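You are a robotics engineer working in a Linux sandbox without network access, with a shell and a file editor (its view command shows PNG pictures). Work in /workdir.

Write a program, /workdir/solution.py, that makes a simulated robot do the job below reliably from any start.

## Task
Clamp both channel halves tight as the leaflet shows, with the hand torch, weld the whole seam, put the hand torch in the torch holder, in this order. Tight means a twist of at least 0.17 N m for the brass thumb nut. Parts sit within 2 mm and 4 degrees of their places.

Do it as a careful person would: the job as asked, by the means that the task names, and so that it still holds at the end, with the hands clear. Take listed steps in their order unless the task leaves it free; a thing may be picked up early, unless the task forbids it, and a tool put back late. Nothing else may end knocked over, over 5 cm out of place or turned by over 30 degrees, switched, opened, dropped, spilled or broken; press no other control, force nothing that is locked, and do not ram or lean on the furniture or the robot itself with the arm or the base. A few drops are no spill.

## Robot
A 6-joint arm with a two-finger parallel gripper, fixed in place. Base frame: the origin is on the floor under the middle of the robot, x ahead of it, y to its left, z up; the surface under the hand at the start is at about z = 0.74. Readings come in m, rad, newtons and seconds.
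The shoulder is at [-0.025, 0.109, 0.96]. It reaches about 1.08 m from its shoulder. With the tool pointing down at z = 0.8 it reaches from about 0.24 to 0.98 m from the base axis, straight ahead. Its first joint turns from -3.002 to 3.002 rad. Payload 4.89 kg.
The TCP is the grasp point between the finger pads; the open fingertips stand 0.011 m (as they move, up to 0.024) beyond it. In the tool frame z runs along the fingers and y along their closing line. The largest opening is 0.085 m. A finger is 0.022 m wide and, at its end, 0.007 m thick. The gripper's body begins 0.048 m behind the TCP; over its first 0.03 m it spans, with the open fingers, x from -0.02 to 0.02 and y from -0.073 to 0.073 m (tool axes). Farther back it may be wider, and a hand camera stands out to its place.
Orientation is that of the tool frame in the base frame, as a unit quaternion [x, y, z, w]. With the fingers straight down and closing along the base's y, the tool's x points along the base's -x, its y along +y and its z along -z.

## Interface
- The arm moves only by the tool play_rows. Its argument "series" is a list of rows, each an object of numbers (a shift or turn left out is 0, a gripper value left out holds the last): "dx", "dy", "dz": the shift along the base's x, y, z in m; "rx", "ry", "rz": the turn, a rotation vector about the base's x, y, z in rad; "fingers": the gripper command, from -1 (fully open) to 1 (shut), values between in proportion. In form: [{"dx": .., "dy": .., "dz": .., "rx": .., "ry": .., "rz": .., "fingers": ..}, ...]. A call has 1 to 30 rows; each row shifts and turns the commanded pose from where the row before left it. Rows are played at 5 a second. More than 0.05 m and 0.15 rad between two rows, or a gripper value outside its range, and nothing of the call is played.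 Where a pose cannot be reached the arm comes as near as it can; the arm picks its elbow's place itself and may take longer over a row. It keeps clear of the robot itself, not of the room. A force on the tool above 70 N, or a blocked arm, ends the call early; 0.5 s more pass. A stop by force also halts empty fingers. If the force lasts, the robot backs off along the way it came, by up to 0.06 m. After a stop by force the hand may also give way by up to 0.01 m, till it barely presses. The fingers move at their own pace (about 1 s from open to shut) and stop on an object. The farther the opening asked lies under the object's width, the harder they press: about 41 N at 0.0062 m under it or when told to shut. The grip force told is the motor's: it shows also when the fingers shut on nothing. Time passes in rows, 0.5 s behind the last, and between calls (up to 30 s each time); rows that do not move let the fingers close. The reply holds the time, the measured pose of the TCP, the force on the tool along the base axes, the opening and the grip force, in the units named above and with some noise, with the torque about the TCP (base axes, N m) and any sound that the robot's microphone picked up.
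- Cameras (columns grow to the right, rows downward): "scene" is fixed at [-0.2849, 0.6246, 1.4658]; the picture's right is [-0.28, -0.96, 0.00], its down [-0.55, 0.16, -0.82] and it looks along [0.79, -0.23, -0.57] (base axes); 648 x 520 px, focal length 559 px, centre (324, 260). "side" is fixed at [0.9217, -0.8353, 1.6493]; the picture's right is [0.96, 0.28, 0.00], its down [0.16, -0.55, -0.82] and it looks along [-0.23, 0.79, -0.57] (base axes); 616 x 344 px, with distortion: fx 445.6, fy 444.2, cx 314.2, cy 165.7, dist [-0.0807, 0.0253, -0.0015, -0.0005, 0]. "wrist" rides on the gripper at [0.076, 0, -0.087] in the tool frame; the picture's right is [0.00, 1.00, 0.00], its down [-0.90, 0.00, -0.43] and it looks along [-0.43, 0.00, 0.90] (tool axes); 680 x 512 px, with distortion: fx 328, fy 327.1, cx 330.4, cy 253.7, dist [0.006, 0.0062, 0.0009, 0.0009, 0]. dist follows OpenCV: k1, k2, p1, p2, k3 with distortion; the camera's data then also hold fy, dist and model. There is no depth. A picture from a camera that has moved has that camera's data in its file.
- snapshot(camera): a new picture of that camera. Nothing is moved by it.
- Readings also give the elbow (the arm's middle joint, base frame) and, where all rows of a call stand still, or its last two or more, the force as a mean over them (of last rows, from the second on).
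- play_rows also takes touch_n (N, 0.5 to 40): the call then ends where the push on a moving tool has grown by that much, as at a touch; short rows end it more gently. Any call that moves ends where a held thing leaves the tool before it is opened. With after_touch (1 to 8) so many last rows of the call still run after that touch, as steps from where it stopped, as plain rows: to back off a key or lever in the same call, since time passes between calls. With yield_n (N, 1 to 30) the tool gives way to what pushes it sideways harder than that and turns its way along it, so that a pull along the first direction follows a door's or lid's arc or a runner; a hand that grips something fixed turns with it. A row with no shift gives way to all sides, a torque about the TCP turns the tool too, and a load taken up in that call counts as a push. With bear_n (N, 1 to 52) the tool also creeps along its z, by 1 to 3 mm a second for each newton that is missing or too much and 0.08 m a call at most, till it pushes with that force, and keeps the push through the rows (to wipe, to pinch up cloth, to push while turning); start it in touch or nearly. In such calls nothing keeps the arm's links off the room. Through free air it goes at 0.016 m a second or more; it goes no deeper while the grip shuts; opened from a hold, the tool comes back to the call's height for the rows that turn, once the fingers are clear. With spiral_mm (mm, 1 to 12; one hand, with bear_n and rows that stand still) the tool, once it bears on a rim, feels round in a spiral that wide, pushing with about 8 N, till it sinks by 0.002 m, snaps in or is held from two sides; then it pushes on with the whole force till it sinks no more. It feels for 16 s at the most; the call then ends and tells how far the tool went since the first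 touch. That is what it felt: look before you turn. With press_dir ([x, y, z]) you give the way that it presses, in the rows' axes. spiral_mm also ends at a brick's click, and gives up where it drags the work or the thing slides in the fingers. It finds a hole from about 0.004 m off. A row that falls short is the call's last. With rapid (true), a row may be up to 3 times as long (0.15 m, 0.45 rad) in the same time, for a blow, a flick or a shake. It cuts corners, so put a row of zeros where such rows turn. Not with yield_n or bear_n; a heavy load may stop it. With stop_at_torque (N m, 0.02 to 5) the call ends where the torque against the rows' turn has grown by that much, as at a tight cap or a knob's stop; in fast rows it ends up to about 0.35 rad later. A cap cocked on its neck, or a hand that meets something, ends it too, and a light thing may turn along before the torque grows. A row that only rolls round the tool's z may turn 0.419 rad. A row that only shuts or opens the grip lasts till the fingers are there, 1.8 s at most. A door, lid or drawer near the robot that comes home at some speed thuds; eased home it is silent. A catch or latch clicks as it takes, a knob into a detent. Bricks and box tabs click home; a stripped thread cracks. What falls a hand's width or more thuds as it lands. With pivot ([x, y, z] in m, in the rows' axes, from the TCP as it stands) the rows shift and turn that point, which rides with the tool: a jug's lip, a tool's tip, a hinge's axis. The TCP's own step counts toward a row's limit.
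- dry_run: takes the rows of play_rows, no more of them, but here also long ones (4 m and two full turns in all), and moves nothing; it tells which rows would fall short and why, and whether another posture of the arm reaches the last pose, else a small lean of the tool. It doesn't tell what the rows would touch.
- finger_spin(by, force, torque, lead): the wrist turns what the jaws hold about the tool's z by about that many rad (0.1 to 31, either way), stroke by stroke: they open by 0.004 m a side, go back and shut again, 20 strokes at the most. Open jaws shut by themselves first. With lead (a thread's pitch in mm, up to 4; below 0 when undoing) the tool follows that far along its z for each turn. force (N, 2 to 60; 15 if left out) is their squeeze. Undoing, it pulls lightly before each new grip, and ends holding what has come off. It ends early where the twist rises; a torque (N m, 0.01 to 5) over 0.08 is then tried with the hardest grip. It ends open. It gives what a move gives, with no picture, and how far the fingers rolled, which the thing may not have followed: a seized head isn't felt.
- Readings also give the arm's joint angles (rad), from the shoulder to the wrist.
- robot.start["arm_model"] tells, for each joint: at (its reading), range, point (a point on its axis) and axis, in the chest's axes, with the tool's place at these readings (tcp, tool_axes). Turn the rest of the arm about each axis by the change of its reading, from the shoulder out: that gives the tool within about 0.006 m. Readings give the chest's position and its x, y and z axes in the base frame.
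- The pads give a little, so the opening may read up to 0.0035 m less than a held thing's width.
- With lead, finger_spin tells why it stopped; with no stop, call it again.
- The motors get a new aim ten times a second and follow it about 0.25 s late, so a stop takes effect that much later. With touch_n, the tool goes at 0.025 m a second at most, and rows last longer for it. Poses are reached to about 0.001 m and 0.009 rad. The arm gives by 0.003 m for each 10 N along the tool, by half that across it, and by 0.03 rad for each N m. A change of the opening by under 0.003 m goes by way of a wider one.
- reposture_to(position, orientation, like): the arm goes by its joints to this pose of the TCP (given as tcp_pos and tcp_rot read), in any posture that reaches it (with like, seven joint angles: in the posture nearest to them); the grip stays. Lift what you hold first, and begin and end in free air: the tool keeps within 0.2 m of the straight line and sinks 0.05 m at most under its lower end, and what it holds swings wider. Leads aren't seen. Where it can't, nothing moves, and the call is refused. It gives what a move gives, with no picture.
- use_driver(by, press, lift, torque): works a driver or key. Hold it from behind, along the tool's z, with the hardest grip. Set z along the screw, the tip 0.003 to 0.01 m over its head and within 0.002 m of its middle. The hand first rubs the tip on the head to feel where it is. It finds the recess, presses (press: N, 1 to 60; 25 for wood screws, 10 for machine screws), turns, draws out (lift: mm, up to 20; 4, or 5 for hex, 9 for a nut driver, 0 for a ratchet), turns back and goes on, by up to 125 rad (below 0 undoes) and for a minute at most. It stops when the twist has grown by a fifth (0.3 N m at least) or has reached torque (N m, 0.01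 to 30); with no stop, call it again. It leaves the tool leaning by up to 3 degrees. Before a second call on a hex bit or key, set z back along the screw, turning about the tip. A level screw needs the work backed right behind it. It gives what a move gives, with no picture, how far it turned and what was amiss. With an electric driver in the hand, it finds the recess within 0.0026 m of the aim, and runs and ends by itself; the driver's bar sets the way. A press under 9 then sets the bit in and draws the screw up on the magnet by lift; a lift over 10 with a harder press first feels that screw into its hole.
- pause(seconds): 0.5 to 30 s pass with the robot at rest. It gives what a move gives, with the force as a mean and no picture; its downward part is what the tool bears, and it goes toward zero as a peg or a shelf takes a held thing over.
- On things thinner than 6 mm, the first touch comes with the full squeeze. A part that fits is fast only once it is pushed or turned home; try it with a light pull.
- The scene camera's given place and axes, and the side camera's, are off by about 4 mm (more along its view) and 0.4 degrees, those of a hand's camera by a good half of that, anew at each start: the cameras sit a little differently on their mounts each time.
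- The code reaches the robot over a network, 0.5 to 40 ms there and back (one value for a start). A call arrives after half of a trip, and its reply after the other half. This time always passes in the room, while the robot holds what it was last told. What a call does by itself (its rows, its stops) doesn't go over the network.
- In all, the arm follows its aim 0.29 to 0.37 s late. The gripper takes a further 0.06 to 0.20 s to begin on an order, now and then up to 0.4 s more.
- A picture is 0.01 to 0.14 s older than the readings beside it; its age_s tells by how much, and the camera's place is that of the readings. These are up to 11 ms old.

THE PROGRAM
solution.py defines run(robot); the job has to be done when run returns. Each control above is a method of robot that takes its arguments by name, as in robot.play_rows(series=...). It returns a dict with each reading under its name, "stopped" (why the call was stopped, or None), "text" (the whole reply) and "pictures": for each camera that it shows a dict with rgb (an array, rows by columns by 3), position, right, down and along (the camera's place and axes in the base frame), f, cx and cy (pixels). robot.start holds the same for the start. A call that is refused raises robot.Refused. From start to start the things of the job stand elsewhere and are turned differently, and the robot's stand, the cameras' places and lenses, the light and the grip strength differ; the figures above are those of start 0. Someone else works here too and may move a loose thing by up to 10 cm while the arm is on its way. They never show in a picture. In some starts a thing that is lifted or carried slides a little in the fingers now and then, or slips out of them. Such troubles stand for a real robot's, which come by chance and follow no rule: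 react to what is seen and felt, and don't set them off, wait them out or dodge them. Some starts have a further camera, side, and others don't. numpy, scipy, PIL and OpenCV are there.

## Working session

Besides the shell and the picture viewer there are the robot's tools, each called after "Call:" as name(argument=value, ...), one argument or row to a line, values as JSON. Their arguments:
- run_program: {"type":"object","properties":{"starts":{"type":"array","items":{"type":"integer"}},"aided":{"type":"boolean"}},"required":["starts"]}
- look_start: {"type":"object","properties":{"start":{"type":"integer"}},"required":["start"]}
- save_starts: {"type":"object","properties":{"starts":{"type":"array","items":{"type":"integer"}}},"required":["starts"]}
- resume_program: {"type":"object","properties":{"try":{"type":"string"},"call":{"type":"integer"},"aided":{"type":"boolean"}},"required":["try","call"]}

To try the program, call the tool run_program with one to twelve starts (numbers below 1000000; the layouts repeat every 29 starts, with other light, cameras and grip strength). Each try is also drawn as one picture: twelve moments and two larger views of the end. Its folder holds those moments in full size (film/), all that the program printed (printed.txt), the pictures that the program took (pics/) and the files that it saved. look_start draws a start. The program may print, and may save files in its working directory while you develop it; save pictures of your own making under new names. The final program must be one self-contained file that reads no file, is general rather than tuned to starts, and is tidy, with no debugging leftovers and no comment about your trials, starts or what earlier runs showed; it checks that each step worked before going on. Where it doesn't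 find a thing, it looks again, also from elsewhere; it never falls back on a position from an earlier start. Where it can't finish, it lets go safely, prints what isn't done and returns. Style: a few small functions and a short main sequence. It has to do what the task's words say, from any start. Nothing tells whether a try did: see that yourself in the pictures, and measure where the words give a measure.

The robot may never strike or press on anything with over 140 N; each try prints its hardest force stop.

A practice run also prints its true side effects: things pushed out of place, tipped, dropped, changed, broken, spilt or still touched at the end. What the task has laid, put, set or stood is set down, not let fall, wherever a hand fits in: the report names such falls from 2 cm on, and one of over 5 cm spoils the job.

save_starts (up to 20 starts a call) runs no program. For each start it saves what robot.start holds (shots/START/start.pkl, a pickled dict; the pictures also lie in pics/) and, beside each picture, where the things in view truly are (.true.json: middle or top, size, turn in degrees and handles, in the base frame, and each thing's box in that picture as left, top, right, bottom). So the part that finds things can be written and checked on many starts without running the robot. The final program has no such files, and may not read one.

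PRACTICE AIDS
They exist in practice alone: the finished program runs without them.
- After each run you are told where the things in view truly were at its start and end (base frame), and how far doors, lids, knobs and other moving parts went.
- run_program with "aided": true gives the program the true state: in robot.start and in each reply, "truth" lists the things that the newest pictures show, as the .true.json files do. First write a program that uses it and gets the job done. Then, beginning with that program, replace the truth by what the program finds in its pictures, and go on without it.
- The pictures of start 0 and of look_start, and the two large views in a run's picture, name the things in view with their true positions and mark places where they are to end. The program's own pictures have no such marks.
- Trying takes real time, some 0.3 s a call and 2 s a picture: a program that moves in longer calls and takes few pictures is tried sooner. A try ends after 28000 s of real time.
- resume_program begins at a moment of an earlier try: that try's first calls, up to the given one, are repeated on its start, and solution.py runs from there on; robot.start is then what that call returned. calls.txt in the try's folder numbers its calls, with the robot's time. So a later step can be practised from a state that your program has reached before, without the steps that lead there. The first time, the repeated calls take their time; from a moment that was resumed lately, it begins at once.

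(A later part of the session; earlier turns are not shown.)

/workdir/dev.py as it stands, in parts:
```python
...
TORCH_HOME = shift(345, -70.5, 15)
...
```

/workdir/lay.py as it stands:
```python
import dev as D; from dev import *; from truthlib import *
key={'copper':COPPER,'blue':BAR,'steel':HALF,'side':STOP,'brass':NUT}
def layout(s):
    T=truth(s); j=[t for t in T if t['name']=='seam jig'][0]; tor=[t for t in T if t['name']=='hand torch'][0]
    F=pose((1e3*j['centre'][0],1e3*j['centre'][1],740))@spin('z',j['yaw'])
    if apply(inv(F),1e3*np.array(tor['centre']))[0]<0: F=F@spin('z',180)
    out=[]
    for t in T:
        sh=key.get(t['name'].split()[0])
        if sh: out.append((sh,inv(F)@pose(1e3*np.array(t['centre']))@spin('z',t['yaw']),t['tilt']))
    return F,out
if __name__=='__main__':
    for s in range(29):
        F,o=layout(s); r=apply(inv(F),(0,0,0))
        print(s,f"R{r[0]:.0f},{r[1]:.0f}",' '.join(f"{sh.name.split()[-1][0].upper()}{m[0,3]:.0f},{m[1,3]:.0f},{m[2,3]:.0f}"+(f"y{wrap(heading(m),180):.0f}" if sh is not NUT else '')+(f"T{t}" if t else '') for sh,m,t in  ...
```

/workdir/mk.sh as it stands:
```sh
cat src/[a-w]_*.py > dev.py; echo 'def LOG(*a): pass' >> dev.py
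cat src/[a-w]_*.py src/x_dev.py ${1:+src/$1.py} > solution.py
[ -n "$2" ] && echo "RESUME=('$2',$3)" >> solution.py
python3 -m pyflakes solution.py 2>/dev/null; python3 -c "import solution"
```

```bash
cd /workdir && cat src/f_grasp.py src/g_hand.py src/h_jig.py
```

```text
# ---------------------------------------------------------------- choosing a grasp

class Grasp:
    """A way to hold a shape: the tool's pose in the shape's frame and the width between the pads."""

    def __init__(self, hold, width, cost):
        self.hold, self.width, self.cost = hold, width, cost


def pinches(frames, width, depths, offsets, pitches, cost=0):
    """Grasps that close along each frame's y. The first depth and offset are the ones liked best."""
    return [Grasp(frame @ spin("z", flip) @ spin("y", pitch) @ DOWN @ shift(offset, 0, depth - tip_reach(width)),
                  width, cost + 3 * abs(depth - depths[0]) + abs(offset - offsets[0]))
            for frame, flip, depth, offset, pitch in itertools.product(frames, (0, 180), depths, offsets, pitches)]


PITCHES = (0, 12, -12, 24, -24, 36, -36)
ALL_ROUND = range(-180, 180, 9)
SIDES = [spin("x", 90), spin("x", -90)]
GRASPS = {
    COPPER: pinches([np.eye(4)], 20, (3,), (6, 0, 30, 50), PITCHES) + pinches(SIDES, 10, (0,), (0, 30), PITCHES),
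    BAR: pinches([np.eye(4)], 22, (3.5, 0), (14, 0, 35, 55), PITCHES) + pinches(SIDES, 12, (0,), (0, 30), PITCHES),
    HALF: (pinches([shift(0, 27.5 - SHEET / 2, 16)], SHEET, (14, 9), (0, 18, -18, 40, -40), PITCHES)
           + pinches([shift(0, -27.5, SHEET / 2 - 16) @ spin("x", 90)], SHEET, (14,), (0, 18, -18), PITCHES)),
    STOP: (pinches([np.eye(4), spin("x", 180)], 14, (5, 1.5, -2), (0, 8, -8, 16, -16), PITCHES)
           + pinches(SIDES, 15, (4.5, 1, -2), (0, 3, -3), PITCHES)
           + pinches([spin("z", 90)], 60, (5, 1.5, -2), (0, 4, -4, 8, -8), ALL_ROUND, 25)),
    NUT: (pinches([shift(z=3) @ spin("z", a) for a in range(0, 180, 15)], 22, (5, 2), (0, 4, -4), ALL_ROUND)
          + pinches([spin("z", a) @ spin("x", 90) for a in range(0, 360, 15)], 18, (5, 1, -2), (0, 4, -4), (0,), 20)),
}


def clearance(arm, tool, opening, boxes, backs):
    """The least gap around the hand as it comes in to this pose along its fingers."""
    gap = 1e3
    for back in backs:
        gap = min(gap, room_at(arm, tool @ shift(z=-back), hand_points(opening, 6), boxes))
        if gap < 0.5:
            break
    return gap


def best_opening(arm, shape, where, grasp, boxes):
    """The gap that the hand has around a part held like this, and the opening that leaves the most."""
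    tool = where @ grasp.hold
    shut = clearance(arm, tool, grasp.width, boxes + [BENCH], [0])
    if shut < 0.5:
        return shut, grasp.width
    around = boxes + moved(where, shape.solids)
    return max((min(clearance(arm, tool, opening, around, (0, 15, 35, HOVER)), 3 * shut), opening)
               for opening in np.minimum(grasp.width + np.array([5, 9, 16]), 85))


HOVER = 60


def options(arm, shape, where, boxes, price):
    """The grasps that the hand can take on a part, with their openings: the better ones first."""
    queue = []
    for grasp in GRASPS[shape]:
        tool = where @ grasp.hold
        if tilt_of(tool) > 128 and abs(tool[2, 1]) < 0.6 and price(grasp) is not None:
            yaw, lean = yaw_and_lean(tool)
            awkward = 15 * norm(lean) + 40 * abs(tool[2, 1]) + abs(wrap(yaw - arm.bearing(where[:3, 3]))) / 40
            heapq.heappush(queue, (grasp.cost + price(grasp) + awkward, len(queue), grasp, None))
    while queue:
        cost, index, grasp, opening = heapq.heappop(queue)
        if opening is not None:
            yield grasp, opening
            continue
        gap, opening = best_opening(arm, shape, where, grasp, boxes)
        if gap > 0.8:
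            heapq.heappush(queue, (cost + 15 * max(0, 3.5 - gap), index, grasp, opening))


def if_square(grasp):
    """The price of a grasp for fitting a part: only those from straight above will do."""
    return 0 if tilt_of(grasp.hold) > 179 else None


def lie(shape, where):
    """How a part comes to lie (0 upright, 1 on its side, 2 upside down) and by how many degrees it misses that."""
    way = round(tilt_of(where) / 90)
    return way, max(abs(tilt_of(where) - 90 * way), 0 if shape.is_round else 57 * abs(where[2, 0]))


@functools.lru_cache(None)
def landing(shape, grasp):
    """The most upright way to set a part down from this grasp: its price and pose on the bare bench.

    A long part that stands on its narrow side is set down leaning, so that it tips on to its broad one.
    """
    hand, choices = hand_points(grasp.width, 16), []
    leans = [("y", a, 13 if shape.is_round else 7) for a in range(-51, 52, 3)]
    for axis, degrees, allowed in leans + [("x", a, 45) for a in (47, -47) if shape.footprint[0] > 100]:
        where = spin(axis, degrees) @ DOWN @ inv(grasp.hold)
        way, miss = lie(shape, where)
        where[:3, 3] = 0, 0, -(shape.points @ where[2, :3]).min()
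        heights = apply(where @ grasp.hold, hand)[:, 2] - np.where(hand[:, 2] < -40, 5, 1.2)
        if miss < allowed and heights.min() > 0:
            choices.append((100 * way + 2 * miss + 0.2 * abs(degrees), len(choices), where))
    price, _, where = min(choices, default=(None, 0, None))
    return price, where


SPOTS = [np.array([x, y, 0]) for x in range(-360, 441, 40) for y in range(-300, -120, 30)]


def free_pose(arm, part, grasp, boxes):
    """A pose on the bench to set the part down in, from which it can be taken on; and the opening for it."""
    shape, (price, landed) = part.shape, landing(part.shape, grasp)
    hub = apply(inv(arm.frame), arm.root)
    gaps = distance(np.array(SPOTS), boxes)
    costs = [norm(s - part.at) + 6 * max(0, 110 - gap) + 2 * max(0, abs(norm((s - hub)[:2]) - 580) - 110)
             for s, gap in zip(SPOTS, gaps)]
    now = yaw_and_lean(part.where @ grasp.hold)[0]

    def onward(next_grasp):
        if price < 100:
            return if_square(next_grasp)
        then = landing(shape, next_grasp)[0]
        return then if then is not None and then // 100 < price // 100 else None

    for spot, turn in itertools.product([SPOTS[i] for i in np.argsort(costs)[:25]], (0, 45, -45, 90, -90, 135, -135, 180)):
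        where = shift(*spot) @ spin("z", now + turn) @ landed
        if distance(apply(where, shape.points), boxes).min() > 22:
            gap, opening = best_opening(arm, shape, where, grasp, boxes)
            if gap > 2.2 and next(options(arm, shape, at_rest(shape, where), boxes, onward), None):
                return where, opening
    raise Unreachable(f"no free place for the {shape.name}")


def at_rest(shape, where):
    """The pose into which a part rocks when it is let go."""
    axis = np.cross(where[:3, 2], (0, 0, 1))
    rock = np.radians(tilt_of(where) - 90 * lie(shape, where)[0]) * axis / (norm(axis) + 1e-9)
    return settled(shape, nudged(where, np.r_[0, 0, 0, np.degrees(rock)]))


# ---------------------------------------------------------------- picking and placing

def grip(arm, part, grasp, run_in):
    """Come in along the fingers and close them on a part."""
    tool = part.where @ grasp.hold
    arm.align(tool @ shift(z=-run_in))
    if arm.move(tool, 5, touch_n=10):
        raise Trouble(f"the fingers met something by the {part.shape.name}")
    LOG("at grasp", difference(arm.pose, tool), arm.force)
    part.grip, part.grasp = inv(arm.pose) @ part.where, grasp
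    part.grip[1, 3] = inv(grasp.hold)[1, 3]
    arm.fingers(0)
    arm.held, part.views, part.place, part.is_sure = part, [], None, False
    check_held(arm)


def pick(arm, parts, part, grasp, opening):
    """Look once more from just above, grip the part and lift it."""
    view = look_from(arm, part.where @ grasp.hold @ shift(z=-HOVER), obstacles(parts), opening)
    if not still_there(part, parts, [view]):
        raise Trouble(f"the {part.shape.name} has moved")
    grip(arm, part, grasp, 22)
    arm.follow(arm.line(arm.aim, shift(z=10) @ arm.aim, 5) + [shift(z=10) @ arm.aim @ shift(z=-12)], 1)
    LOG("lifted", arm.opening, arm.force, arm.reply["grasp_force"])
    check_held(arm)


def is_held(arm):
    return abs(arm.opening - arm.held.grasp.width + 0.5) < min(3, 0.55 * arm.held.grasp.width)


def check_held(arm):
    if not is_held(arm):
        raise Trouble(f"the {arm.held.shape.name} is not in the fingers")


def carry(arm, parts, where):
    """Take the held part to a pose in the air, and measure how it lies in the fingers there."""
    part = arm.held
    travel(arm, where @ inv(part.grip), obstacles(parts, part), rest=2)
    check_held(arm)
    level = shift(*arm.pose[:3, 3]) @ spin("z", yaw_and_lean(arm.pose)[0])
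    views, expected = [arm.look().place(arm.frame @ level, arm.mount)], inv(level) @ arm.pose @ part.grip
    sliding = np.array([3, 0.5, 2, 0.1, 3, 1])
    tried = [(0, fit(part.shape, expected, views, np.array([1, 0.5, 0.001, 0.001, 0.001, 1]), (), FINE))]
    tried += [(0.07, fit(part.shape, shift(slide, 0, -sink) @ expected, views, sliding, (), FINE))
              for slide, sink in itertools.product((0, 3, -3, 6, -6, 10, -10), (0, 4))]
    tried += [(0.1, fit(part.shape, spin("y", pitch) @ expected, views, sliding)) for pitch in (0, 8, -8)]
    tried = [(agreement(part.shape, found, views) - doubt, found) for doubt, found in tried]
    score, found = max(tried, key=lambda t: t[0])
    LOG("in hand", difference(found, expected), score, tried[0][0])
    if score > 0.4:
        part.grip = inv(arm.pose) @ level @ found


def release(arm, opening):
    """Open the fingers and draw them back."""
    part, arm.held = arm.held, None
    part.where = arm.pose @ part.grip
    arm.fingers(opening)
    arm.move(arm.aim @ shift(z=-HOVER), 15, rest=2)


def set_down(arm, parts, where, opening):
    """Lower the held part till it touches the bench, let go and see where it has come to rest."""
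    part = arm.held
    carry(arm, parts, shift(z=14) @ where)
    arm.move(shift(z=-6) @ where @ inv(part.grip), 2, touch_n=4)
    LOG("set down", difference(arm.pose @ part.grip, where), arm.force)
    release(arm, opening)
    part.where = at_rest(part.shape, part.where)
    part.views = [arm.look()]
    inspect(arm, parts, part)


def restage(arm, parts, part):
    """Move a part to a free place on the bench, turning it toward upright on the way."""
    boxes = obstacles(parts, part)
    choices = options(arm, part.shape, part.where, boxes, lambda grasp: landing(part.shape, grasp)[0])
    for grasp, opening in itertools.islice(choices, 5):
        with contextlib.suppress(Unreachable):
            where, wide = free_pose(arm, part, grasp, boxes)
            LOG("restage", part.shape.name, part.at, tilt_of(part.where), "lean", np.degrees(yaw_and_lean(part.where @ grasp.hold)[1]), grasp.width, opening, "to", where[:3, 3], tilt_of(where))
            pick(arm, parts, part, grasp, opening)
            break
    else:
        raise Trouble(f"the {part.shape.name} cannot be reached")
    set_down(arm, parts, where, wide)


def direct_grasp(arm, parts, part, goals):
    """A grasp that suits both the part where it lies and one of its goals, or None."""
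    boxes = obstacles(parts, part)
    choices = options(arm, part.shape, part.where, boxes, if_square) if tilt_of(part.where) < 25 else ()
    for grasp, opening in itertools.islice(choices, 12):
        if grasp.cost > 30:
            return None
        if goals is None:
            return grasp, opening, None, None
        for goal in sorted(goals, key=lambda g: abs(wrap(yaw_and_lean(g @ grasp.hold)[0] - arm.bearing(g[:3, 3])))):
            gap, wide = best_opening(arm, part.shape, goal, grasp, boxes)
            if gap > 0.5:
                return grasp, opening, goal, wide
    return None


def lies_on_jig(part):
    return part.place is None and (abs(apply(part.where, part.shape.points)[:, :2]) < PLATE[1][:2] - 4).all(1).any()


def fetch(arm, parts, shape, goals):
    """Clear the jig, then take a free part in a grasp that suits a goal. Returns that goal and the opening there."""
    free = [part for part in parts if part.shape is shape and part.place is None]
    if not free:
        raise Trouble(f"no {shape.name} is in sight")
    part = min(free, key=lambda p: norm(p.at) - 1e3 * lies_on_jig(p))
    for stray in sorted(parts, key=lambda p: -p.at[2]):
        if stray is not part and lies_on_jig(stray):
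            inspect(arm, parts, stray)
            restage(arm, parts, stray)
    inspect(arm, parts, part)
    for _ in range(6):
        plan = direct_grasp(arm, parts, part, goals)
        if plan:
            pick(arm, parts, part, *plan[:2])
            return plan[2:]
        restage(arm, parts, part)
    raise Trouble(f"the {shape.name} cannot be brought upright")


# ---------------------------------------------------------------- setting up the jig

class Place:
    """Where a part belongs on the jig, and from how high above it the part has to be guided in."""

    def __init__(self, shape, where, rim):
        self.shape, self.where, self.rim = shape, where, rim
        self.goals = [where] if shape is HALF else [where, where @ spin("z", 180)]


NUT_SEAT = 39
PLACES = ([Place(COPPER, shift(z=10), 10)]
          + [Place(STOP, shift(0, HOLE_Y * j, 22.5), 8) for j in (1, -1)]
          + [Place(HALF, shift(0, 27.5 * j, 31) @ spin("z", 90 - 90 * j), 15) for j in (1, -1)]
          + [Place(BAR, shift(0, STUD_Y * j, 24), 20) for j in (1, -1)]
          + [Place(NUT, shift(STUD_X * i, STUD_Y * j, NUT_SEAT), 8) for j in (1, -1) for i in (1, -1)])


def height_over(arm, goal):
    """How far the held part is above its goal, the give of the arm aside."""
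    return (arm.pose @ arm.held.grip)[2, 3] - goal[2, 3]


def feel_in(arm, goal, rim, spiral):
    """Bear the held part on its place and feel round till it sinks in."""
    arm.align(shift(z=rim + 2) @ goal @ inv(arm.held.grip))
    return arm.follow([], 5, bear_n=10, spiral_mm=spiral)


def lay_against_stop(arm, goal, rim, spiral):
    """Lower a channel half clear of its stop, draw it out against the stop and let it down."""
    outward = 2.5 * goal[:3, 1]
    arm.align(shift(*-outward) @ shift(z=rim + 3) @ goal @ inv(arm.held.grip))
    if not arm.move(shift(z=1.5 - rim) @ arm.aim, 3, touch_n=5):
        arm.move(shift(*1.6 * outward) @ arm.aim, 1, touch_n=3)
        arm.move(shift(z=-8) @ arm.aim, 1, touch_n=6)
    LOG("laid", difference(arm.pose @ arm.held.grip, goal))
    if height_over(arm, goal) > 1.5:
        arm.follow([], 5, bear_n=8, spiral_mm=spiral)


def check_seated(arm, parts, part, goal):
    """Make sure by looking that a part sits in its place; from a second side too if in doubt."""
    views, others = [arm.look()], screens(goal[:3, 3], parts, part)
    for _ in range(2):
        where = fit(part.shape, goal, views, LEVEL, others, SEARCH[2:])
        free = fit(part.shape, where, views, np.array([5, 5, 5, 0.3, 3, 3]), others, FINE)
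        miss, score = difference(where, goal), agreement(part.shape, where, views, others)
        LOG("seated", miss, score, difference(free, goal))
        if score > 0.6 and norm(miss[:2]) < 1.7 and abs(miss[5]) < 2 and abs(free[2, 3] - goal[2, 3]) < 1.8:
            part.where = where
            return
        yaws = yaw_and_lean(arm.pose)[0] + np.array([90, -90, 60, -60])
        tool = viewpoint(arm, apply(goal, part.shape.points[::9]), obstacles(parts), 35, 200, yaws)
        views.append(look_from(arm, tool, obstacles(parts)))
    raise Trouble(f"the {part.shape.name} does not sit in its place")


def install(arm, parts, place):
    """Fetch a part and seat it on the jig."""
    goal, opening = fetch(arm, parts, place.shape, place.goals)
    part, guide = arm.held, lay_against_stop if place.shape is HALF else feel_in
    for spiral in (3, 6):
        carry(arm, parts, shift(z=place.rim + 7) @ goal)
        guide(arm, goal, place.rim, spiral)
        LOG("guided", difference(arm.pose @ part.grip, goal), arm.force)
        check_held(arm)
        if height_over(arm, goal) < (1.8 if place.shape is HALF else 3):
            release(arm, opening)
            check_seated(arm, parts, part, goal)
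            part.place = place
            return
        arm.move(shift(z=place.rim + 7 - height_over(arm, goal)) @ arm.aim, 5)
    raise Trouble(f"the {place.shape.name} does not go in")
```

```bash
cd /workdir && cat src/i_nuts.py src/j_weld.py src/k_main.py src/x_dev.py; cat src/y_none.py; cat fake.py
```

```text
# ---------------------------------------------------------------- the nuts

PITCH = 1.25
STROKE = 280


def over_nut(arm, nut):
    """The hand's pose round a nut on its stud, wound back for a stroke."""
    return hand_pose(nut.at + (0, 0, tip_reach(22) - 2.5), arm.easy_yaw(nut.at) + STROKE / 2)


def roll(arm, degrees, pace, opening, **options):
    """Set the fingers, then roll the hand about its own axis; clockwise from above is positive."""
    count = int(abs(degrees) / pace) + 1
    return arm.follow([arm.aim @ spin("z", degrees * i / count) for i in range(count + 1)], 0, opening, **options)


def twist(arm, nut, degrees, pace, opening, torque):
    """Turn a nut clockwise. Returns by how many degrees, and whether the twist rose to the torque."""
    before = yaw_and_lean(arm.pose)[0]
    stopped = roll(arm, degrees, pace, opening, stop_at_torque=torque)
    turned = (before - yaw_and_lean(arm.pose)[0] + 20) % 360 - 20
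    LOG("stroke", turned, arm.opening, arm.force, arm.pose[:3, 3], stopped)
    if abs(arm.opening - 21.5) > 3:
        raise Trouble("the nut is not between the fingers")
    arm.held, nut.where = None, shift(*nut.at[:2], max(nut.at[2] - PITCH * turned / 360, NUT_SEAT))
    return turned, "torque" in (stopped or "")


def wind_back(arm, nut, degrees):
    roll(arm, -degrees, 23.5, 31)
    arm.move(over_nut(arm, nut))


def spin_down(arm, nut, degrees):
    """Turn a free-running nut by this much, stroke by stroke."""
    count = int(np.ceil(degrees / STROKE))
    for _ in range(count):
        wind_back(arm, nut, twist(arm, nut, degrees / count, 23.5, 19, 0.15)[0])


def nut_gap(arm, parts, nut):
    """See how far a nut on its stud is above its seat."""
    views, others = [arm.look()], screens(nut.at, parts, nut)
    upright = np.array([0.1, 0.1, 10, 0.001, 0.001, 0.001])
    tried = [fit(NUT, shift(*nut.at[:2], NUT_SEAT + z), views, upright, others, FINE) for z in range(0, 11, 2)]
    score, where = max(((agreement(NUT, w, views, others), w) for w in tried), key=lambda t: t[0])
    LOG("nut gap", where[:3, 3], score, nut.at, arm.pose[:3, 3])
    if score < 0.4:
        raise Trouble("the nut is not on its stud")
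    nut.where = shift(*nut.at[:2], where[2, 3])
    return where[2, 3] - NUT_SEAT


def start_nut(arm, parts, place):
    """Fetch a nut, feel it on to its stud and give it the first turns."""
    fetch(arm, parts, NUT, None)
    nut = arm.held
    wound = arm.easy_yaw(place.where[:3, 3]) + STROKE / 2
    goal = place.where @ spin("z", wound - yaw_and_lean(nut.grasp.hold)[0])
    for spiral in (3, 5):
        carry(arm, parts, shift(z=place.rim + 7) @ goal)
        caught = feel_in(arm, goal, place.rim, spiral)
        LOG("guided", difference(arm.pose @ nut.grip, goal), arm.force)
        check_held(arm)
        if caught and abs(height_over(arm, goal) - place.rim + 1) < 3:
            break
        arm.move(shift(z=8) @ arm.aim, 5)
    else:
        raise Trouble("the nut does not find its stud")
    nut.where = shift(z=place.rim - 0.5) @ place.where
    arm.move(hand_pose(arm.pose[:3, 3] - (0, 0, 1), wound))
    spin_down(arm, nut, 3 * STROKE)
    if not 1.5 < nut_gap(arm, parts, nut) < place.rim - 1.3:
        raise Trouble("the nut has not caught its thread")
    nut.place = place


def reach_for_nut(arm, parts, nut):
    """Bring the open fingers round a nut on its stud."""
    tool = over_nut(arm, nut)
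    if norm(arm.pose[:2, 3] - tool[:2, 3]) > 3 or arm.pose[2, 3] > tool[2, 3] + 3:
        travel(arm, tool @ shift(z=-20), obstacles(parts), 31, rest=1)
        if arm.move(tool, 5, touch_n=10):
            raise Trouble("the fingers met something by the nut")


def run_down(arm, parts, nut):
    """Turn a nut down till it nearly touches the bar; any farther and it would lever the bar's other end up."""
    reach_for_nut(arm, parts, nut)
    for _ in range(3):
        spin_down(arm, nut, 360 * (nut.at[2] - NUT_SEAT - 0.6) / PITCH)
        if nut_gap(arm, parts, nut) < 1.2:
            return
    raise Trouble("the nut does not run down")


def tighten(arm, parts, nut):
    """Turn a nut with the hardest grip till it has twice taken a twist well over the task's 0.17 N m.

    The pads slip round the knurl at about 0.009 N m for each newton of grip, so a weak grip asks less.
    """
    reach_for_nut(arm, parts, nut)
    met = 0
    for _ in range(6):
        arm.fingers(0)
        torque, turned = float(np.clip(0.008 * arm.reply["grasp_force"], 0.19, 0.24)), 0
        while met < 2 and turned < 190:
            degrees, rose = twist(arm, nut, 235 - turned, 8, None, torque)
            met, turned = met + rose, turned + max(degrees, 5)
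        wind_back(arm, nut, turned)
        if met == 2:
            if nut_gap(arm, parts, nut) > 1.5:
                raise Trouble("the nut binds above its seat")
            return
    raise Trouble("the nut does not come tight")


# ---------------------------------------------------------------- welding

TORCH_HOME = shift(345, -70.5, 15)
LABEL = Shape("label", [prism(oblong(14, 18.2), 147.9, 148, 1.5, shift(y=6.3))], [box(-18, 18, -19.5, 30.5, 88, 148)],
              is_yellow, steepest=0.7)
TORCH = Shape("torch", [LABEL.edges], LABEL.solids + [box(-6, 6, -6, 6, 0, 88), box(-15, 15, 30, 165, 110, 143)], None)
TORCH_GRASP = Grasp(hand_pose((0, 21, 116), 90, (0.35, 0, 0)) @ shift(z=-tip_reach(36)), 36, 0)
TORCH_MARKS = [(0, 6.3, 148), (8.1, 6.3, 148), (0, -3.6, 23.5)]
SEAM_END, SEAM_TOP, TORCH_CRUISE = 85, PLATE_TOP + SHEET, 122


def patch_near(shown, pixel, least, most):
    """The middle and the spread across of the map's strongest patch of this size near a pixel."""
    _, labels, stats, centres = cv2.connectedComponentsWithStats((shown > 0).astype(np.uint8))
    gaps = norm(centres - pixel, axis=1)
    worth = np.bincount(labels.ravel(), shown.ravel()) / (gaps + 20) ** 2
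    worth *= (stats[:, 4] > least) & (stats[:, 4] < most) & (gaps < 80)
    if not worth.any():
        return np.full(3, np.nan)
    patch = cv2.moments(shown * (labels == worth.argmax()))
    return np.array([patch["m10"], patch["m01"], np.sqrt(patch["mu20"] * patch["m00"])]) / patch["m00"]


def marks_due(view, where):
    """Where a pose of the torch puts the middle of its label, the label's spread and the ring on its nozzle."""
    label, beside, ring = view.project(apply(where, TORCH_MARKS))
    return np.r_[label, norm(beside - label), ring]


def marks_seen(view, where):
    rgb, due = cv2.blur(view.rgb * view.gain, (3, 3)), marks_due(view, where)
    copper = np.maximum(rgb[..., 0] - rgb[..., 1] - np.maximum(rgb[..., 1] - rgb[..., 2], 18), 0)
    label = cv2.morphologyEx((is_yellow(rgb) > 0.5).astype(np.float32), cv2.MORPH_CLOSE, np.ones((7, 7)))
    return np.r_[patch_near(label, due[:2], 500, 20000), patch_near(copper, due[3:], 20, 500)[:2]]


def locate_torch(view, where, offsets):
    """The held torch's pose near a guess. The offsets tell how its marks showed when it was gripped."""
    seen, pads = marks_seen(view, where) - offsets, shift(*TORCH_GRASP.hold[:3, 3])
    if np.isnan(seen[0]):
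        raise Trouble("the torch is not in sight")

    def slid(x):
        return where @ pads @ nudged(np.eye(4), x) @ inv(pads)

    return slid(solve(lambda x: np.nan_to_num(seen - marks_due(view, slid(x))) * (1, 1, 2, 1, 1),
                      np.array([1, 1.5, 2, 4, 0.7, 0.01]), 100))


def see_torch_home(view):
    where = fit(LABEL, TORCH_HOME, [view])
    LOG("torch home", difference(where, TORCH_HOME), agreement(LABEL, where, [view]))
    if agreement(LABEL, where, [view]) < 0.5 or norm(difference(where, TORCH_HOME)[:2]) > 6:
        raise Trouble("the torch does not sit in its holder")
    return where


def take_torch(arm, parts):
    view = look_from(arm, TORCH_HOME @ TORCH_GRASP.hold @ shift(z=-HOVER), obstacles(parts), 60)
    torch = Part(TORCH, see_torch_home(view))
    grip(arm, torch, TORCH_GRASP, 42)
    view, where = arm.look(), arm.pose @ torch.grip
    torch.offsets = np.nan_to_num(marks_seen(view, where) - marks_due(view, where))
    LOG("offsets", torch.offsets)


def hold_torch_at(arm, where):
    """Take the torch to a pose, and make up for how it has shifted in the fingers."""
    torch = arm.held
    for _ in range(3):
        if arm.move(where @ inv(torch.grip), 20, rest=2):
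            raise Trouble(f"the torch was stopped: {arm.reply['stopped']}")
        check_held(arm)
        found = locate_torch(arm.look(), arm.pose @ torch.grip, torch.offsets)
        miss = difference(found, arm.pose @ torch.grip)
        LOG("torch in hand", miss)
        torch.grip = inv(arm.pose) @ found
        if norm(miss[:3]) < 4:
            return


def carry_torch(arm, where):
    """Take the torch up, across above its holder's height and down to a pose."""
    now = arm.pose @ arm.held.grip
    hold_torch_at(arm, shift(*now[:2, 3], TORCH_CRUISE))
    arm.move(shift(*where[:2, 3], TORCH_CRUISE) @ inv(arm.held.grip), 25)
    hold_torch_at(arm, where)


def weld_pass(arm):
    """Touch down on one end of the seam, draw the nozzle along it at 3 cm a second and lift it off."""
    to_tool = inv(arm.held.grip)
    arm.align(shift(SEAM_END - 1.5, 0, SEAM_TOP + 5) @ to_tool)
    touched = arm.move(shift(z=-10) @ arm.aim, 1, touch_n=2)
    depth = (arm.pose @ arm.held.grip)[2, 3]
    LOG("touch", (arm.pose @ arm.held.grip)[:3, 3], arm.force)
    if not touched or abs(depth - SEAM_TOP) > 4:
        raise Trouble("the nozzle does not meet the seam")
    path = [shift(x, 0, depth) @ to_tool for x in np.linspace(SEAM_END - 1.5, -SEAM_END - 1, 29)]
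    stopped = arm.follow(path[:1] + path, bear_n=5, press_dir=[0, 0, -1])
    LOG("pass", (arm.pose @ arm.held.grip)[:3, 3], arm.force, stopped)
    arm.move(shift(z=15) @ arm.aim, 8)


def weld(arm, parts):
    if not arm.held:
        take_torch(arm, parts)
    carry_torch(arm, shift(z=SEAM_TOP + 15))
    weld_pass(arm)
    hold_torch_at(arm, shift(z=SEAM_TOP + 15))
    hold_torch_at(arm, shift(0, 40, 70))


def return_torch(arm, parts):
    carry_torch(arm, shift(z=TORCH_CRUISE - TORCH_HOME[2, 3]) @ TORCH_HOME)
    arm.move(shift(z=12) @ TORCH_HOME @ inv(arm.held.grip), 5, touch_n=6)
    if not arm.reply["stopped"]:
        arm.move(shift(z=-17) @ arm.aim, 2, touch_n=5)
    LOG("torch down", difference(arm.pose @ arm.held.grip, TORCH_HOME), arm.force)
    if height_over(arm, TORCH_HOME) > 4:
        raise Trouble("the torch does not go into its holder")
    release(arm, 60)
    see_torch_home(arm.look())


# ---------------------------------------------------------------- the job

def part_in(parts, place):
    return next((part for part in parts if part.place is place), None)


def screw_on(arm, parts, place):
    if not part_in(parts, place):
        start_nut(arm, parts, place)
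    run_down(arm, parts, part_in(parts, place))


def clamp(arm, parts, first, second):
    """Tighten a bar's two nuts in turn; the last round shows that both hold."""
    for place in (second, first, second):
        tighten(arm, parts, part_in(parts, place))


def free_hand(arm, parts):
    """After a mishap: draw back, and set down whatever the fingers still hold."""
    if arm.held and not is_held(arm):
        if arm.held in parts:
            parts.remove(arm.held)
        arm.held = None
    if not arm.held:
        arm.fingers(min(arm.opening + 9, 85))
        arm.move(arm.aim @ shift(z=-45), 10)
    elif arm.held.shape is not TORCH:
        arm.move(shift(z=25) @ arm.aim, 5)
        arm.held.where = arm.pose @ arm.held.grip
        set_down(arm, parts, *free_pose(arm, arm.held, arm.held.grasp, obstacles(parts, arm.held)))


def persist(arm, parts, step, *places):
    """Do a step; after a mishap free the hand, see where everything is and try again."""
    for tries_left in range(11, -1, -1):
        try:
            return step(arm, parts, *places)
        except Trouble as trouble:
            LOG("TROUBLE", trouble)
            if not tries_left:
                raise
        spot = arm.pose[:3, 3]
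        with contextlib.suppress(Trouble):
            free_hand(arm, parts)
        if not arm.held:
            survey(arm, parts, around=spot)


def let_go(arm, parts):
    """Leave things safe when the job cannot be finished."""
    with contextlib.suppress(Trouble, arm.robot.Refused):
        if arm.held and arm.held.shape is TORCH:
            return_torch(arm, parts)
        free_hand(arm, parts)
    with contextlib.suppress(Trouble, arm.robot.Refused):
        if arm.held:
            arm.move(shift(z=-arm.aim[2, 3]) @ arm.aim, 5, touch_n=5)
            release(arm, min(arm.opening + 9, 85))


def steps():
    """The job's steps in their order: a name, a function and the places that it concerns."""
    for place in PLACES[:7]:
        yield f"seat a {place.shape.name}", install, place
    for first, second in (PLACES[7:9], PLACES[9:]):
        yield "screw on a thumb nut", screw_on, first
        yield "screw on a thumb nut", screw_on, second
        yield "tighten a pair of thumb nuts", clamp, first, second
    yield "weld the seam", weld
    yield "put the torch in its holder", return_torch


def run(robot):
    robot = Spy(robot)  # DEV
    arm, parts, left = Arm(robot), [], list(steps())
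    try:
        if RESUME: arm, parts, left = resume(robot, left)  # DEV
        else: survey(arm, parts, find_jig(arm))  # DEV
        while left:
            checkpoint(arm, parts, left)  # DEV
            persist(arm, parts, *left[0][1:])
            left.pop(0)
        arm.move(shift(z=60) @ arm.aim)
    except (Trouble, robot.Refused) as trouble:
        let_go(arm, parts)
        print(f"Stopped: {trouble}. Not done: {'; '.join(step[0] for step in left)}.")
    finally: dump(arm)  # DEV


import pickle,os,time
np.set_printoptions(precision=2,suppress=True,linewidth=200)
TIMES=[]; VIEWS=[]; TAG=['']; CALLS=[0]; FULL=[]
def LOG(*a):
    s=' '.join(f'{x:.2f}' if isinstance(x,(float,np.floating)) else str(x) for x in a)
    FULL.append(f'[{CALLS[0]}] '+s)
    if s.startswith('TROUBLE'): print(FULL[-1][:150])
class Spy:
    def __init__(s,r): s._r=r; s.start=r.start; s.Refused=r.Refused
    def __getattr__(s,n):
        f=getattr(s._r,n)
        def g(**k):
            t0=time.time(); r=f(**k); CALLS[0]+=1; TIMES.append((CALLS[0],n,round(time.time()-t0,2),r.get('clock')))
            if n!='snapshot':
                extra=[l for l in r['text'].split('\n') if not l.startswith(('joints allow','clock','tcp_','contact_force','moment','gripper_w','grasp_f','joint an','elbow','chest','mean force'))]
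                o={a:b for a,b in k.items() if a!='series'}
                if ('bear_n' in o) or (r['stopped'] and 'stop_at_torque' not in o) or extra: LOG('  >',n,o,'t',r.get('clock'),'F',r['contact_force'],'M',r['moment'],'w',r['gripper_width'],'|',' / '.join(extra)[:420])
            return r
        return g
def _look(self):
    rep=self.robot.snapshot(camera="wrist"); pic=rep["pictures"]["wrist"]
    d={k:v for k,v in pic.items() if k!='rgb'}; d['png']=cv2.imencode('.png',pic['rgb'])[1]
    VIEWS.append(dict(pic=d,tool=self.frame@self.pose,opening=self.opening,truth=rep.get('truth'),tag=(CALLS[0],TAG[0])))
    v=View(pic,self.frame@self.pose,self.opening).place(self.frame,self.mount); v.gain=v.gain*self.tint; return v
Arm.look=_look
STATES={}; T0=time.time()
RESUME=None
def resume(robot,left):
    arm,parts=restore(robot,*RESUME); n=pickle.load(open(f'/workdir/runs/{RESUME[0]}/states.pkl','rb'))[RESUME[1]]['left']
    return arm,parts,left[-n:]
def checkpoint(arm,parts,left):
    name=left if isinstance(left,str) else left[0][0]; TAG[0]=name
    STATES[CALLS[0]]=dict(left=len(left),torch=(arm.held.grip,arm.held.offsets) if arm.held and arm.held.shape is TORCH else None,arm={k:v for k,v in arm.__dict__.items() if k not in('robot','reply','held')},parts=[(p.shape.name,dict({k:v for k,v in p.__dict__.items() if k not in('shape','views','grasp')},views=[],place=PLACES.index(p.place) if p.place else None,gi=GRASPS[p.shape].index(p.grasp) if getattr(p,'grasp',None) else None)) for p in parts],held=parts.index(arm.held) if arm.held in parts else None)
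    LOG('== checkpoint',name,'cpu',time.process_time(),'wall',time.time()-T0,'sim',arm.reply.get('clock'))
def restore(robot,run,call):
    st=pickle.load(open(f'/workdir/runs/{run}/states.pkl','rb'))[call]; CALLS[0]=call
    arm=Arm.__new__(Arm); arm.tint=1; arm.__dict__.update(st['arm']); arm.robot=robot; arm.reply=robot.start
    parts=[]
    for n,dd in st['parts']:
        p=Part([k for k in KINDS if k.name==n][0],dd['where']); p.__dict__.update(dd); parts.append(p)
        if dd.get('place') is not None: p.place=PLACES[dd['place']]
        if dd.get('gi') is not None: p.grasp=GRASPS[p.shape][dd['gi']]
    arm.held=None if st['held'] is None else parts[st['held']]
    if st.get('torch') is not None: arm.held=Part(TORCH,TORCH_HOME); arm.held.grip,arm.held.offsets=st['torch']; arm.held.grasp=TORCH_GRASP
    return arm,parts
def dump(arm):
    pickle.dump(dict(log=VIEWS,frame=arm.frame,mount=arm.mount),open('log.pkl','wb'))
    pickle.dump(TIMES,open('times.pkl','wb')); pickle.dump(STATES,open('states.pkl','wb')); open('full.txt','w').write('\n'.join(FULL)+'\n')

"""Kinematic dry run of the whole plan on the true layouts (no pictures, no physics)."""
import dev as D; from dev import *; from lay import layout; from truthlib import *; import time,sys
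np.set_printoptions(precision=0,suppress=True,linewidth=200)
class Fake:
    class Refused(Exception): pass
    def __init__(s,st): s.start=st; s.r=dict(st); s.t=0; s.w=85; s.force_w=None
    def play_rows(s,series,**k):
        p=np.array(s.r['tcp_pos']); R=Rotation.from_quat(s.r['tcp_rot']); stop=None
        for row in series:
            d=np.array([row[a] for a in('dx','dy','dz')]); r=np.array([row[a] for a in('rx','ry','rz')])
            assert norm(d)<=0.05 and (norm(r)<=0.15 or (norm(r)<0.419 and norm(d)<1e-4)),(d,r)
            p=p+d; R=Rotation.from_rotvec(r)*R; s.t+=0.2
            if 'fingers' in row: s.w=(1-row['fingers'])*42.5; s.t+=0.6
            if k.get('stop_at_torque',0)>0.17: stop='torque'
        s.t+=0.55
        s.r=dict(s.r,tcp_pos=p,tcp_rot=R.as_quat(),gripper_width=s.w/1000,stopped=stop,grasp_force=30); return s.r
def sim(s,edit=None,upto=None):
    r=Fake(start(s)); arm=Arm(r); F,o=layout(s); arm.frame=F; out=[]
    parts=[Part(sh,m@shift(z=4*(sh is STOP))@spin('y',t if sh is NUT else 0)) for sh,m,t in o]
    if edit: edit(parts)
    def log(*a):
        if a[0] in('restage','TROUBLE','NOTE'): out.append(' '.join(f'{x:.0f}' if isinstance(x,float) else str(x) for x in a))
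    D.LOG=log
    Arm.look=lambda self:None; D.still_there=lambda *a:True; D.is_held=lambda a:True; D.survey=lambda *a:None
    Arm.opening=property(lambda a:max(a.robot.w,a.held.grasp.width if a.held else 21.5 if a.robot.w<20 else 0))
    def inspect(arm,parts,part):
        yaws=np.arange(0,360,30)
        for slant in (38,20):
            tool=viewpoint(arm,apply(part.where,part.shape.points[::9]),obstacles(parts),slant,165,yaws); look_from(arm,tool,obstacles(parts))
            if tilt_of(part.where)<.1: return
            yaws=yaws[abs(wrap(yaws-yaw_and_lean(tool)[0]))>70]
    D.inspect=inspect
    D.carry=lambda arm,parts,where:travel(arm,where@inv(arm.held.grip),obstacles(parts,arm.held),rest=2)
    def feel(arm,goal,rim,sp): arm.move(shift(z=6.5*(arm.held.shape is NUT))@goal@inv(arm.held.grip)); return 'x'
    D.feel_in=D.lay_against_stop=feel
    def seated(arm,parts,part,goal): part.where=goal
    D.check_seated=seated; D.nut_gap=lambda a,p,n:n.at[2]-NUT_SEAT
    D.see_torch_home=lambda v:TORCH_HOME; D.locate_torch=lambda v,w:w
    def wp(arm):
        for x in (85,-85):
            if arm.links(shift(x,0,18)@inv(arm.held.grip)) is None: log('NOTE','seam out of reach')
    D.weld_pass=wp
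    if hasattr(D,'bead_is_whole'): D.bead_is_whole=lambda *a:True
    t0=time.process_time()
    for st in list(steps())[:upto]:
        try: st[1](arm,parts,*st[2:])
        except Trouble as e: out.append(f'FAIL {st[0]}: {e}'); break
        if st[1] is weld:
            for z in (0,107):
                if arm.links(shift(z=z)@TORCH_HOME@TORCH_GRASP.hold) is None: log('NOTE','torch out of reach',z)
    return f'{s} cpu {time.process_time()-t0:.0f} sim {r.t:.0f} '+''.join('\n    '+x.replace('restage ','') for x in out)
if __name__=='__main__':
    from multiprocessing import Pool
    for x in Pool(2).imap(sim,[int(a) for a in sys.argv[1:]] or range(29)): print(x,flush=True)
```

```bash
cd /workdir && nproc && python3 - <<'E'
s=open('fake.py').read()
s=s.replace("D.see_torch_home=lambda v:TORCH_HOME; D.locate_torch=lambda v,w:w","D.see_torch_home=lambda v:TORCH_HOME; D.locate_torch=lambda v,w,o:w; D.marks_seen=D.marks_due=lambda v,w:np.zeros(5)")
open('fake.py','w').write(s)
E
sh mk.sh && (OMP_NUM_THREADS=1 nohup python3 fake.py > v/fake.txt 2>&1 &) ; ls runs; python3 lay.py 2>/dev/null | head -40
```

```text
2
003_start4
004_start4
005_start13
005_start2
006_start1
006_start20
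006_start23
006_start24
006_start25
006_start9
007_start14
008_start14
009_start14
010_start14
011_start14
012_start14
013_start14
014_start14
015_start14
016_start39
017_start39
018_start39
0 R-200,-665 B-327,29,6y-10 B-280,116,18y0 N-100,-98,9 N67,-153,9 N-4,-4,14 N316,-155,9 S154,-153,11y32 S431,84,11y-4 H-275,-267,16y69 H-288,-85,16y-23
1 R-200,-665 B-216,-291,6y48 B-280,64,18y0 N-87,-1,16T15 N99,-130,9 N166,-142,9 N282,-158,9 S225,115,15y0 S476,47,11y-76 H-289,-9,16y-5 H32,-248,16y-9
2 R-150,-665 B5,-157,6y-2 B-280,116,18y0 N400,-87,9 N167,-13,11T90 N-62,-1,16T15 N163,54,11T90 S217,-176,11y-47 S291,-15,11y-82 H-328,-191,16y7 H-238,-17,16y3
3 R-150,-665 B-402,-70,6y-17 B-280,116,18y0 N209,-120,9 N347,-120,9 N231,67,21 N409,-39,9 S202,-231,11y62 S33,220,11y49 H-281,-209,16y5 H74,-228,16y3
4 R-200,-715 B-280,64,18y0 B-280,116,18y0 N36,-155,9 N94,-148,9 N291,-130,9 N367,-129,9 S185,-119,11y10 S44,202,11y56 H-105,-223,16y-82 H-322,-80,16y11
5 R-50,-765 B-192,-259,6y23 B-280,116,18y0 N361,-125,9 N298,-87,9 N165,-35,9 N-39,-1,16T15 S126,-151,11y-49 S406,120,11y69 H-300,-102,16y0 H-281,-10,16y-1
6 R-100,-665 B-281,54,18y1 B-280,116,18y0 N202,-170,9 N-67,108,11T90 N301,-96,9 N158,53,9 S89,-130,11y32 S462,-16,11y-50 H-146,-221,16y-41 H-288,-59,16y26
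7 R-100,-715 B-279,64,18y0 B-280,116,18y0 N152,-125,9 N218,-179,9 N217,37,21 N407,-16,9 S66,-183,11y49 S-34,225,11y77 H-297,-17,16y13 H-164,-116,16y-2
8 R-0,-815 B-315,17,6y-2 B-280,116,18y0 N240,-73,21 N223,-18,21 N215,74,21 N40,224,9 S153,-15,11y81 S225,115,15y0 H112,-242,16y3 H-256,-132,16y-3
9 R-100,-665 B-272,-66,6y1 B-280,64,18y0 N-9,-9,16T90 N122,-98,9 N221,-49,21 N216,13,21 S362,-175,11y-74 S437,-20,11y42 H-262,-202,16y59 H-260,-2,16y-2
10 R-100,-715 B-330,-4,6y5 B-280,116,18y0 N71,-125,9 N267,-118,9 N35,-107,9 N153,-36,9 S338,-165,11y-49 S439,-76,11y58 H-235,-278,16y-37 H-206,-141,16y-12
11 R-100,-765 B-298,-1,6y-1 B-280,116,18y0 N166,-77,11T90 N296,-144,9 N200,-43,21 N288,50,9 S212,-178,11y-75 S225,115,15y0 H-279,-175,16y77 H-93,-200,16y80
12 R-250,-665 B-286,23,6y5 B-280,116,18y0 N-38,-150,9 N-21,-99,9 N299,-91,11T90 N418,-12,9 S54,-171,11y84 S-60,227,11y80 H-93,-280,16y7 H-294,-141,16y-29
13 R-150,-665 B-280,64,18y0 B-281,117,18y3 N176,-183,9 N100,-168,9 N339,-123,9 N299,-2,12T161 S159,-94,11y70 S350,132,11y14 H-78,-201,16y48 H-321,-16,16y-19
14 R-100,-665 B-281,64,18y0 B-280,116,18y0 N-107,-138,9 N91,-156,9 N197,-179,9 N433,21,9 S35,-118,11y-3 S377,-177,11y-67 H-233,-151,16y-66 H-263,-14,16y0
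15 R-50,-665 B-280,64,18y0 B-280,116,18y0 N243,5,21 N198,74,21 N390,-108,9 N413,11,9 S251,-173,11y-50 S151,-13,11y-87 H-114,-244,16y74 H-245,-59,16y-14
16 R-151,-715 B-281,64,18y0 B-280,116,18y0 N21,-112,9 N-6,12,16T90 N251,-172,9 N228,6,21 S52,202,11y54 S464,6,11y-6 H-190,-151,16y11 H-298,-14,16y-9
17 R150,-665 B-345,-39,6y-3 B-343,34,6y-10 N258,-153,9 N105,-112,9 N162,37,11T90 N213,41,21 S169,-155,11y51 S-19,228,11y-22 H-183,-283,16y-1 H-309,-139,16y-20
18 R-100,-765 B-344,76,18y0 B-332,129,18y0 N147,-175,9 N-10,-161,9 N297,-100,11T90 N162,48,9 S58,-120,11y2 S443,45,11y-1 H-220,-241,16y-19 H-314,-54,16y-34
19 R-100,-765 B-280,64,18y0 B-280,116,18y0 N-81,-147,9 N338,-144,9 N436,-26,9 N53,196,9 S141,-193,11y-44 S265,-135,11y25 H-250,-248,16y80 H-319,-26,16y5
20 R-100,-665 B-280,64,18y0 B-313,122,18y-8 N259,-167,9 N282,-133,9T180 N229,-7,21 N9,11,14 S199,-163,11y71 S168,-12,11y87 H71,-162,16y-12 H-338,-64,16y-62
21 R-100,-715 B-172,-197,6y-17 B-280,116,18y0 N20,-164,9 N28,-1,16T14 N243,-45,21 N206,33,21 S207,-176,11y38 S466,-56,11y13 H-369,-151,16y-73 H-290,-10,16y-4
22 R-50,-765 B-370,68,16y7T5 B-280,116,18y0 N100,-140,9 N199,-122,9 N65,-97,9 N163,-24,9 S461,-32,11y-83 S128,250,11y-59 H-164,-250,16y-75 H-290,-93,16y2
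23 R-100,-715 B-318,-31,6y-1 B-280,116,18y0 N158,-77,9 N223,-42,21 N298,-112,12T162 N291,6,9 S20,197,11y-27 S452,-6,11y75 H-223,-185,16y78 H-10,-242,16y-6
24 R-151,-715 B-153,-59,6y-90 B-280,116,18y0 N89,-136,9 N28,0,16T14 N333,-128,9 N49,196,9 S8,-167,11y-18 S280,-175,11y-55 H-303,-235,16y-90 H-281,-21,16y-20
25 R-150,-665 B-279,64,18y0 B-280,116,18y0 N-99,-143,9 N25,-114,9 N168,-76,11T90 N50,105,11T90 S267,-177,11y36 S291,-103,11y-88 H-223,-209,16y83 H-277,-30,16y-8
26 R-150,-765 B-280,64,18y0 B-280,116,18y0 N96,-172,9 N279,-155,9 N227,-116,11T90 N437,-35,9 S225,65,15y0 S-27,224,11y-59 H-224,-159,16y-66 H-296,-13,16y7
27 R-100,-665 B-281,64,18y0 B-280,116,18y0 N247,-76,21 N213,45,21 N297,-3,11T90 N390,35,9 S134,-192,11y0 S224,115,15y0 H-187,-194,16y58 H-316,-11,16y5
28 R-200,-665 B-280,64,18y0 B-280,116,18y0 N34,-171,9 N66,-127,9 N392,-110,9 N228,60,21 S-47,212,11y0 S225,115,15y0 H-352,-74,16y-26 H-100,-230,16y-30
```

Call:
run_program(
  starts=[43],
  aided=true,
)

```text
start 43: the program ran to its end; ended at 995 s after 405 calls; force stops 0; side effects: none; picture: runs/019_start43/film.png
truly, at the start (base frame, m): copper backing bar middle [0.636, 0.495, 0.757], turned -45.0 degrees; side stop middle [0.482, 0.291, 0.751], turned 132.0 degrees; steel channel half middle [0.269, 0.457, 0.756], turned 69.0 degrees; blue hold-down bar middle [0.388, 0.643, 0.758], turned -45.0 degrees; side stop middle [0.682, 0.007, 0.751], turned -112.0 degrees; steel channel half middle [0.345, 0.575, 0.756], turned -45.0 degrees; blue hold-down bar middle [0.425, 0.68, 0.758], turned -45.0 degrees; brass thumb nut middle [0.495, 0.225, 0.749], turned -32.0 degrees; brass thumb nut middle [0.554, 0.133, 0.749], turned 62.0 degrees; brass thumb nut middle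 [0.368, 0.377, 0.749], turned 158.0 degrees; brass thumb nut middle [0.862, 0.108, 0.749], turned -57.0 degrees; hand torch middle [0.786, 0.156, 0.829], turned -45.0 degrees; seam jig middle [0.541, 0.4, 0.759], turned -45.0 degrees; torch holder top [0.771, 0.141, 0.747], turned -45.0 degrees
truly, at the end (base frame, m): copper backing bar middle [0.54, 0.4, 0.75], turned -45.0 degrees; side stop middle [0.585, 0.444, 0.758], turned 135.0 degrees; steel channel half middle [0.521, 0.38, 0.771], turned 135.0 degrees; blue hold-down bar middle [0.557, 0.417, 0.764], turned 135.0 degrees; side stop middle [0.497, 0.355, 0.758], turned 135.0 degrees; steel channel half middle [0.561, 0.419, 0.771], turned -45.0 degrees; blue hold-down bar middle [0.524, 0.384, 0.764], turned 135.0 degrees; brass thumb nut middle [0.632, 0.342, 0.786], turned 74.0 degrees; brass thumb nut middle [0.554, 0.133, 0.749], turned 62.0 degrees; brass thumb nut middle [0.602, 0.006, 0.749], turned -50.0 degrees; brass thumb nut middle [0.862, 0.108, 0.749], turned -57.0 degrees; hand torch middle [0.786, 0.156, 0.829], turned -45.0 degrees; seam jig middle [0.541, 0.4, 0.759], turned -45.0 degrees; torch holder top [0.771, 0.141, 0.747], turned -45.0 degrees; hand torch cable middle [0.85, 0.403, 0.773]
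[173] TROUBLE the nut does not find its stud
[211] TROUBLE the hand met something
[230] TROUBLE the thumb nut is not in the fingers
[251] TROUBLE the thumb nut is not in the fingers
[270] TROUBLE the thumb nut is not in the fingers
[288] TROUBLE the thumb nut is not in the fingers
[308] TROUBLE the thumb nut is not in the fingers
[326] TROUBLE the thumb nut is not in the fingers
[345] TROUBLE the thumb nut is not in the fingers
[366] TROUBLE the thumb nut is not in the fingers
[385] TROUBLE the thumb nut is not in the fingers
[403] TROUBLE the thumb nut is not in the fingers
Stopped: the thumb nut is not in the fingers. Not done: screw on a thumb nut; screw on a thumb nut; tighten a pair of thumb nuts; screw on a thumb nut; screw on a thumb nut; tighten a pair of thumb nuts; weld the seam; put the torch in its holder.
```

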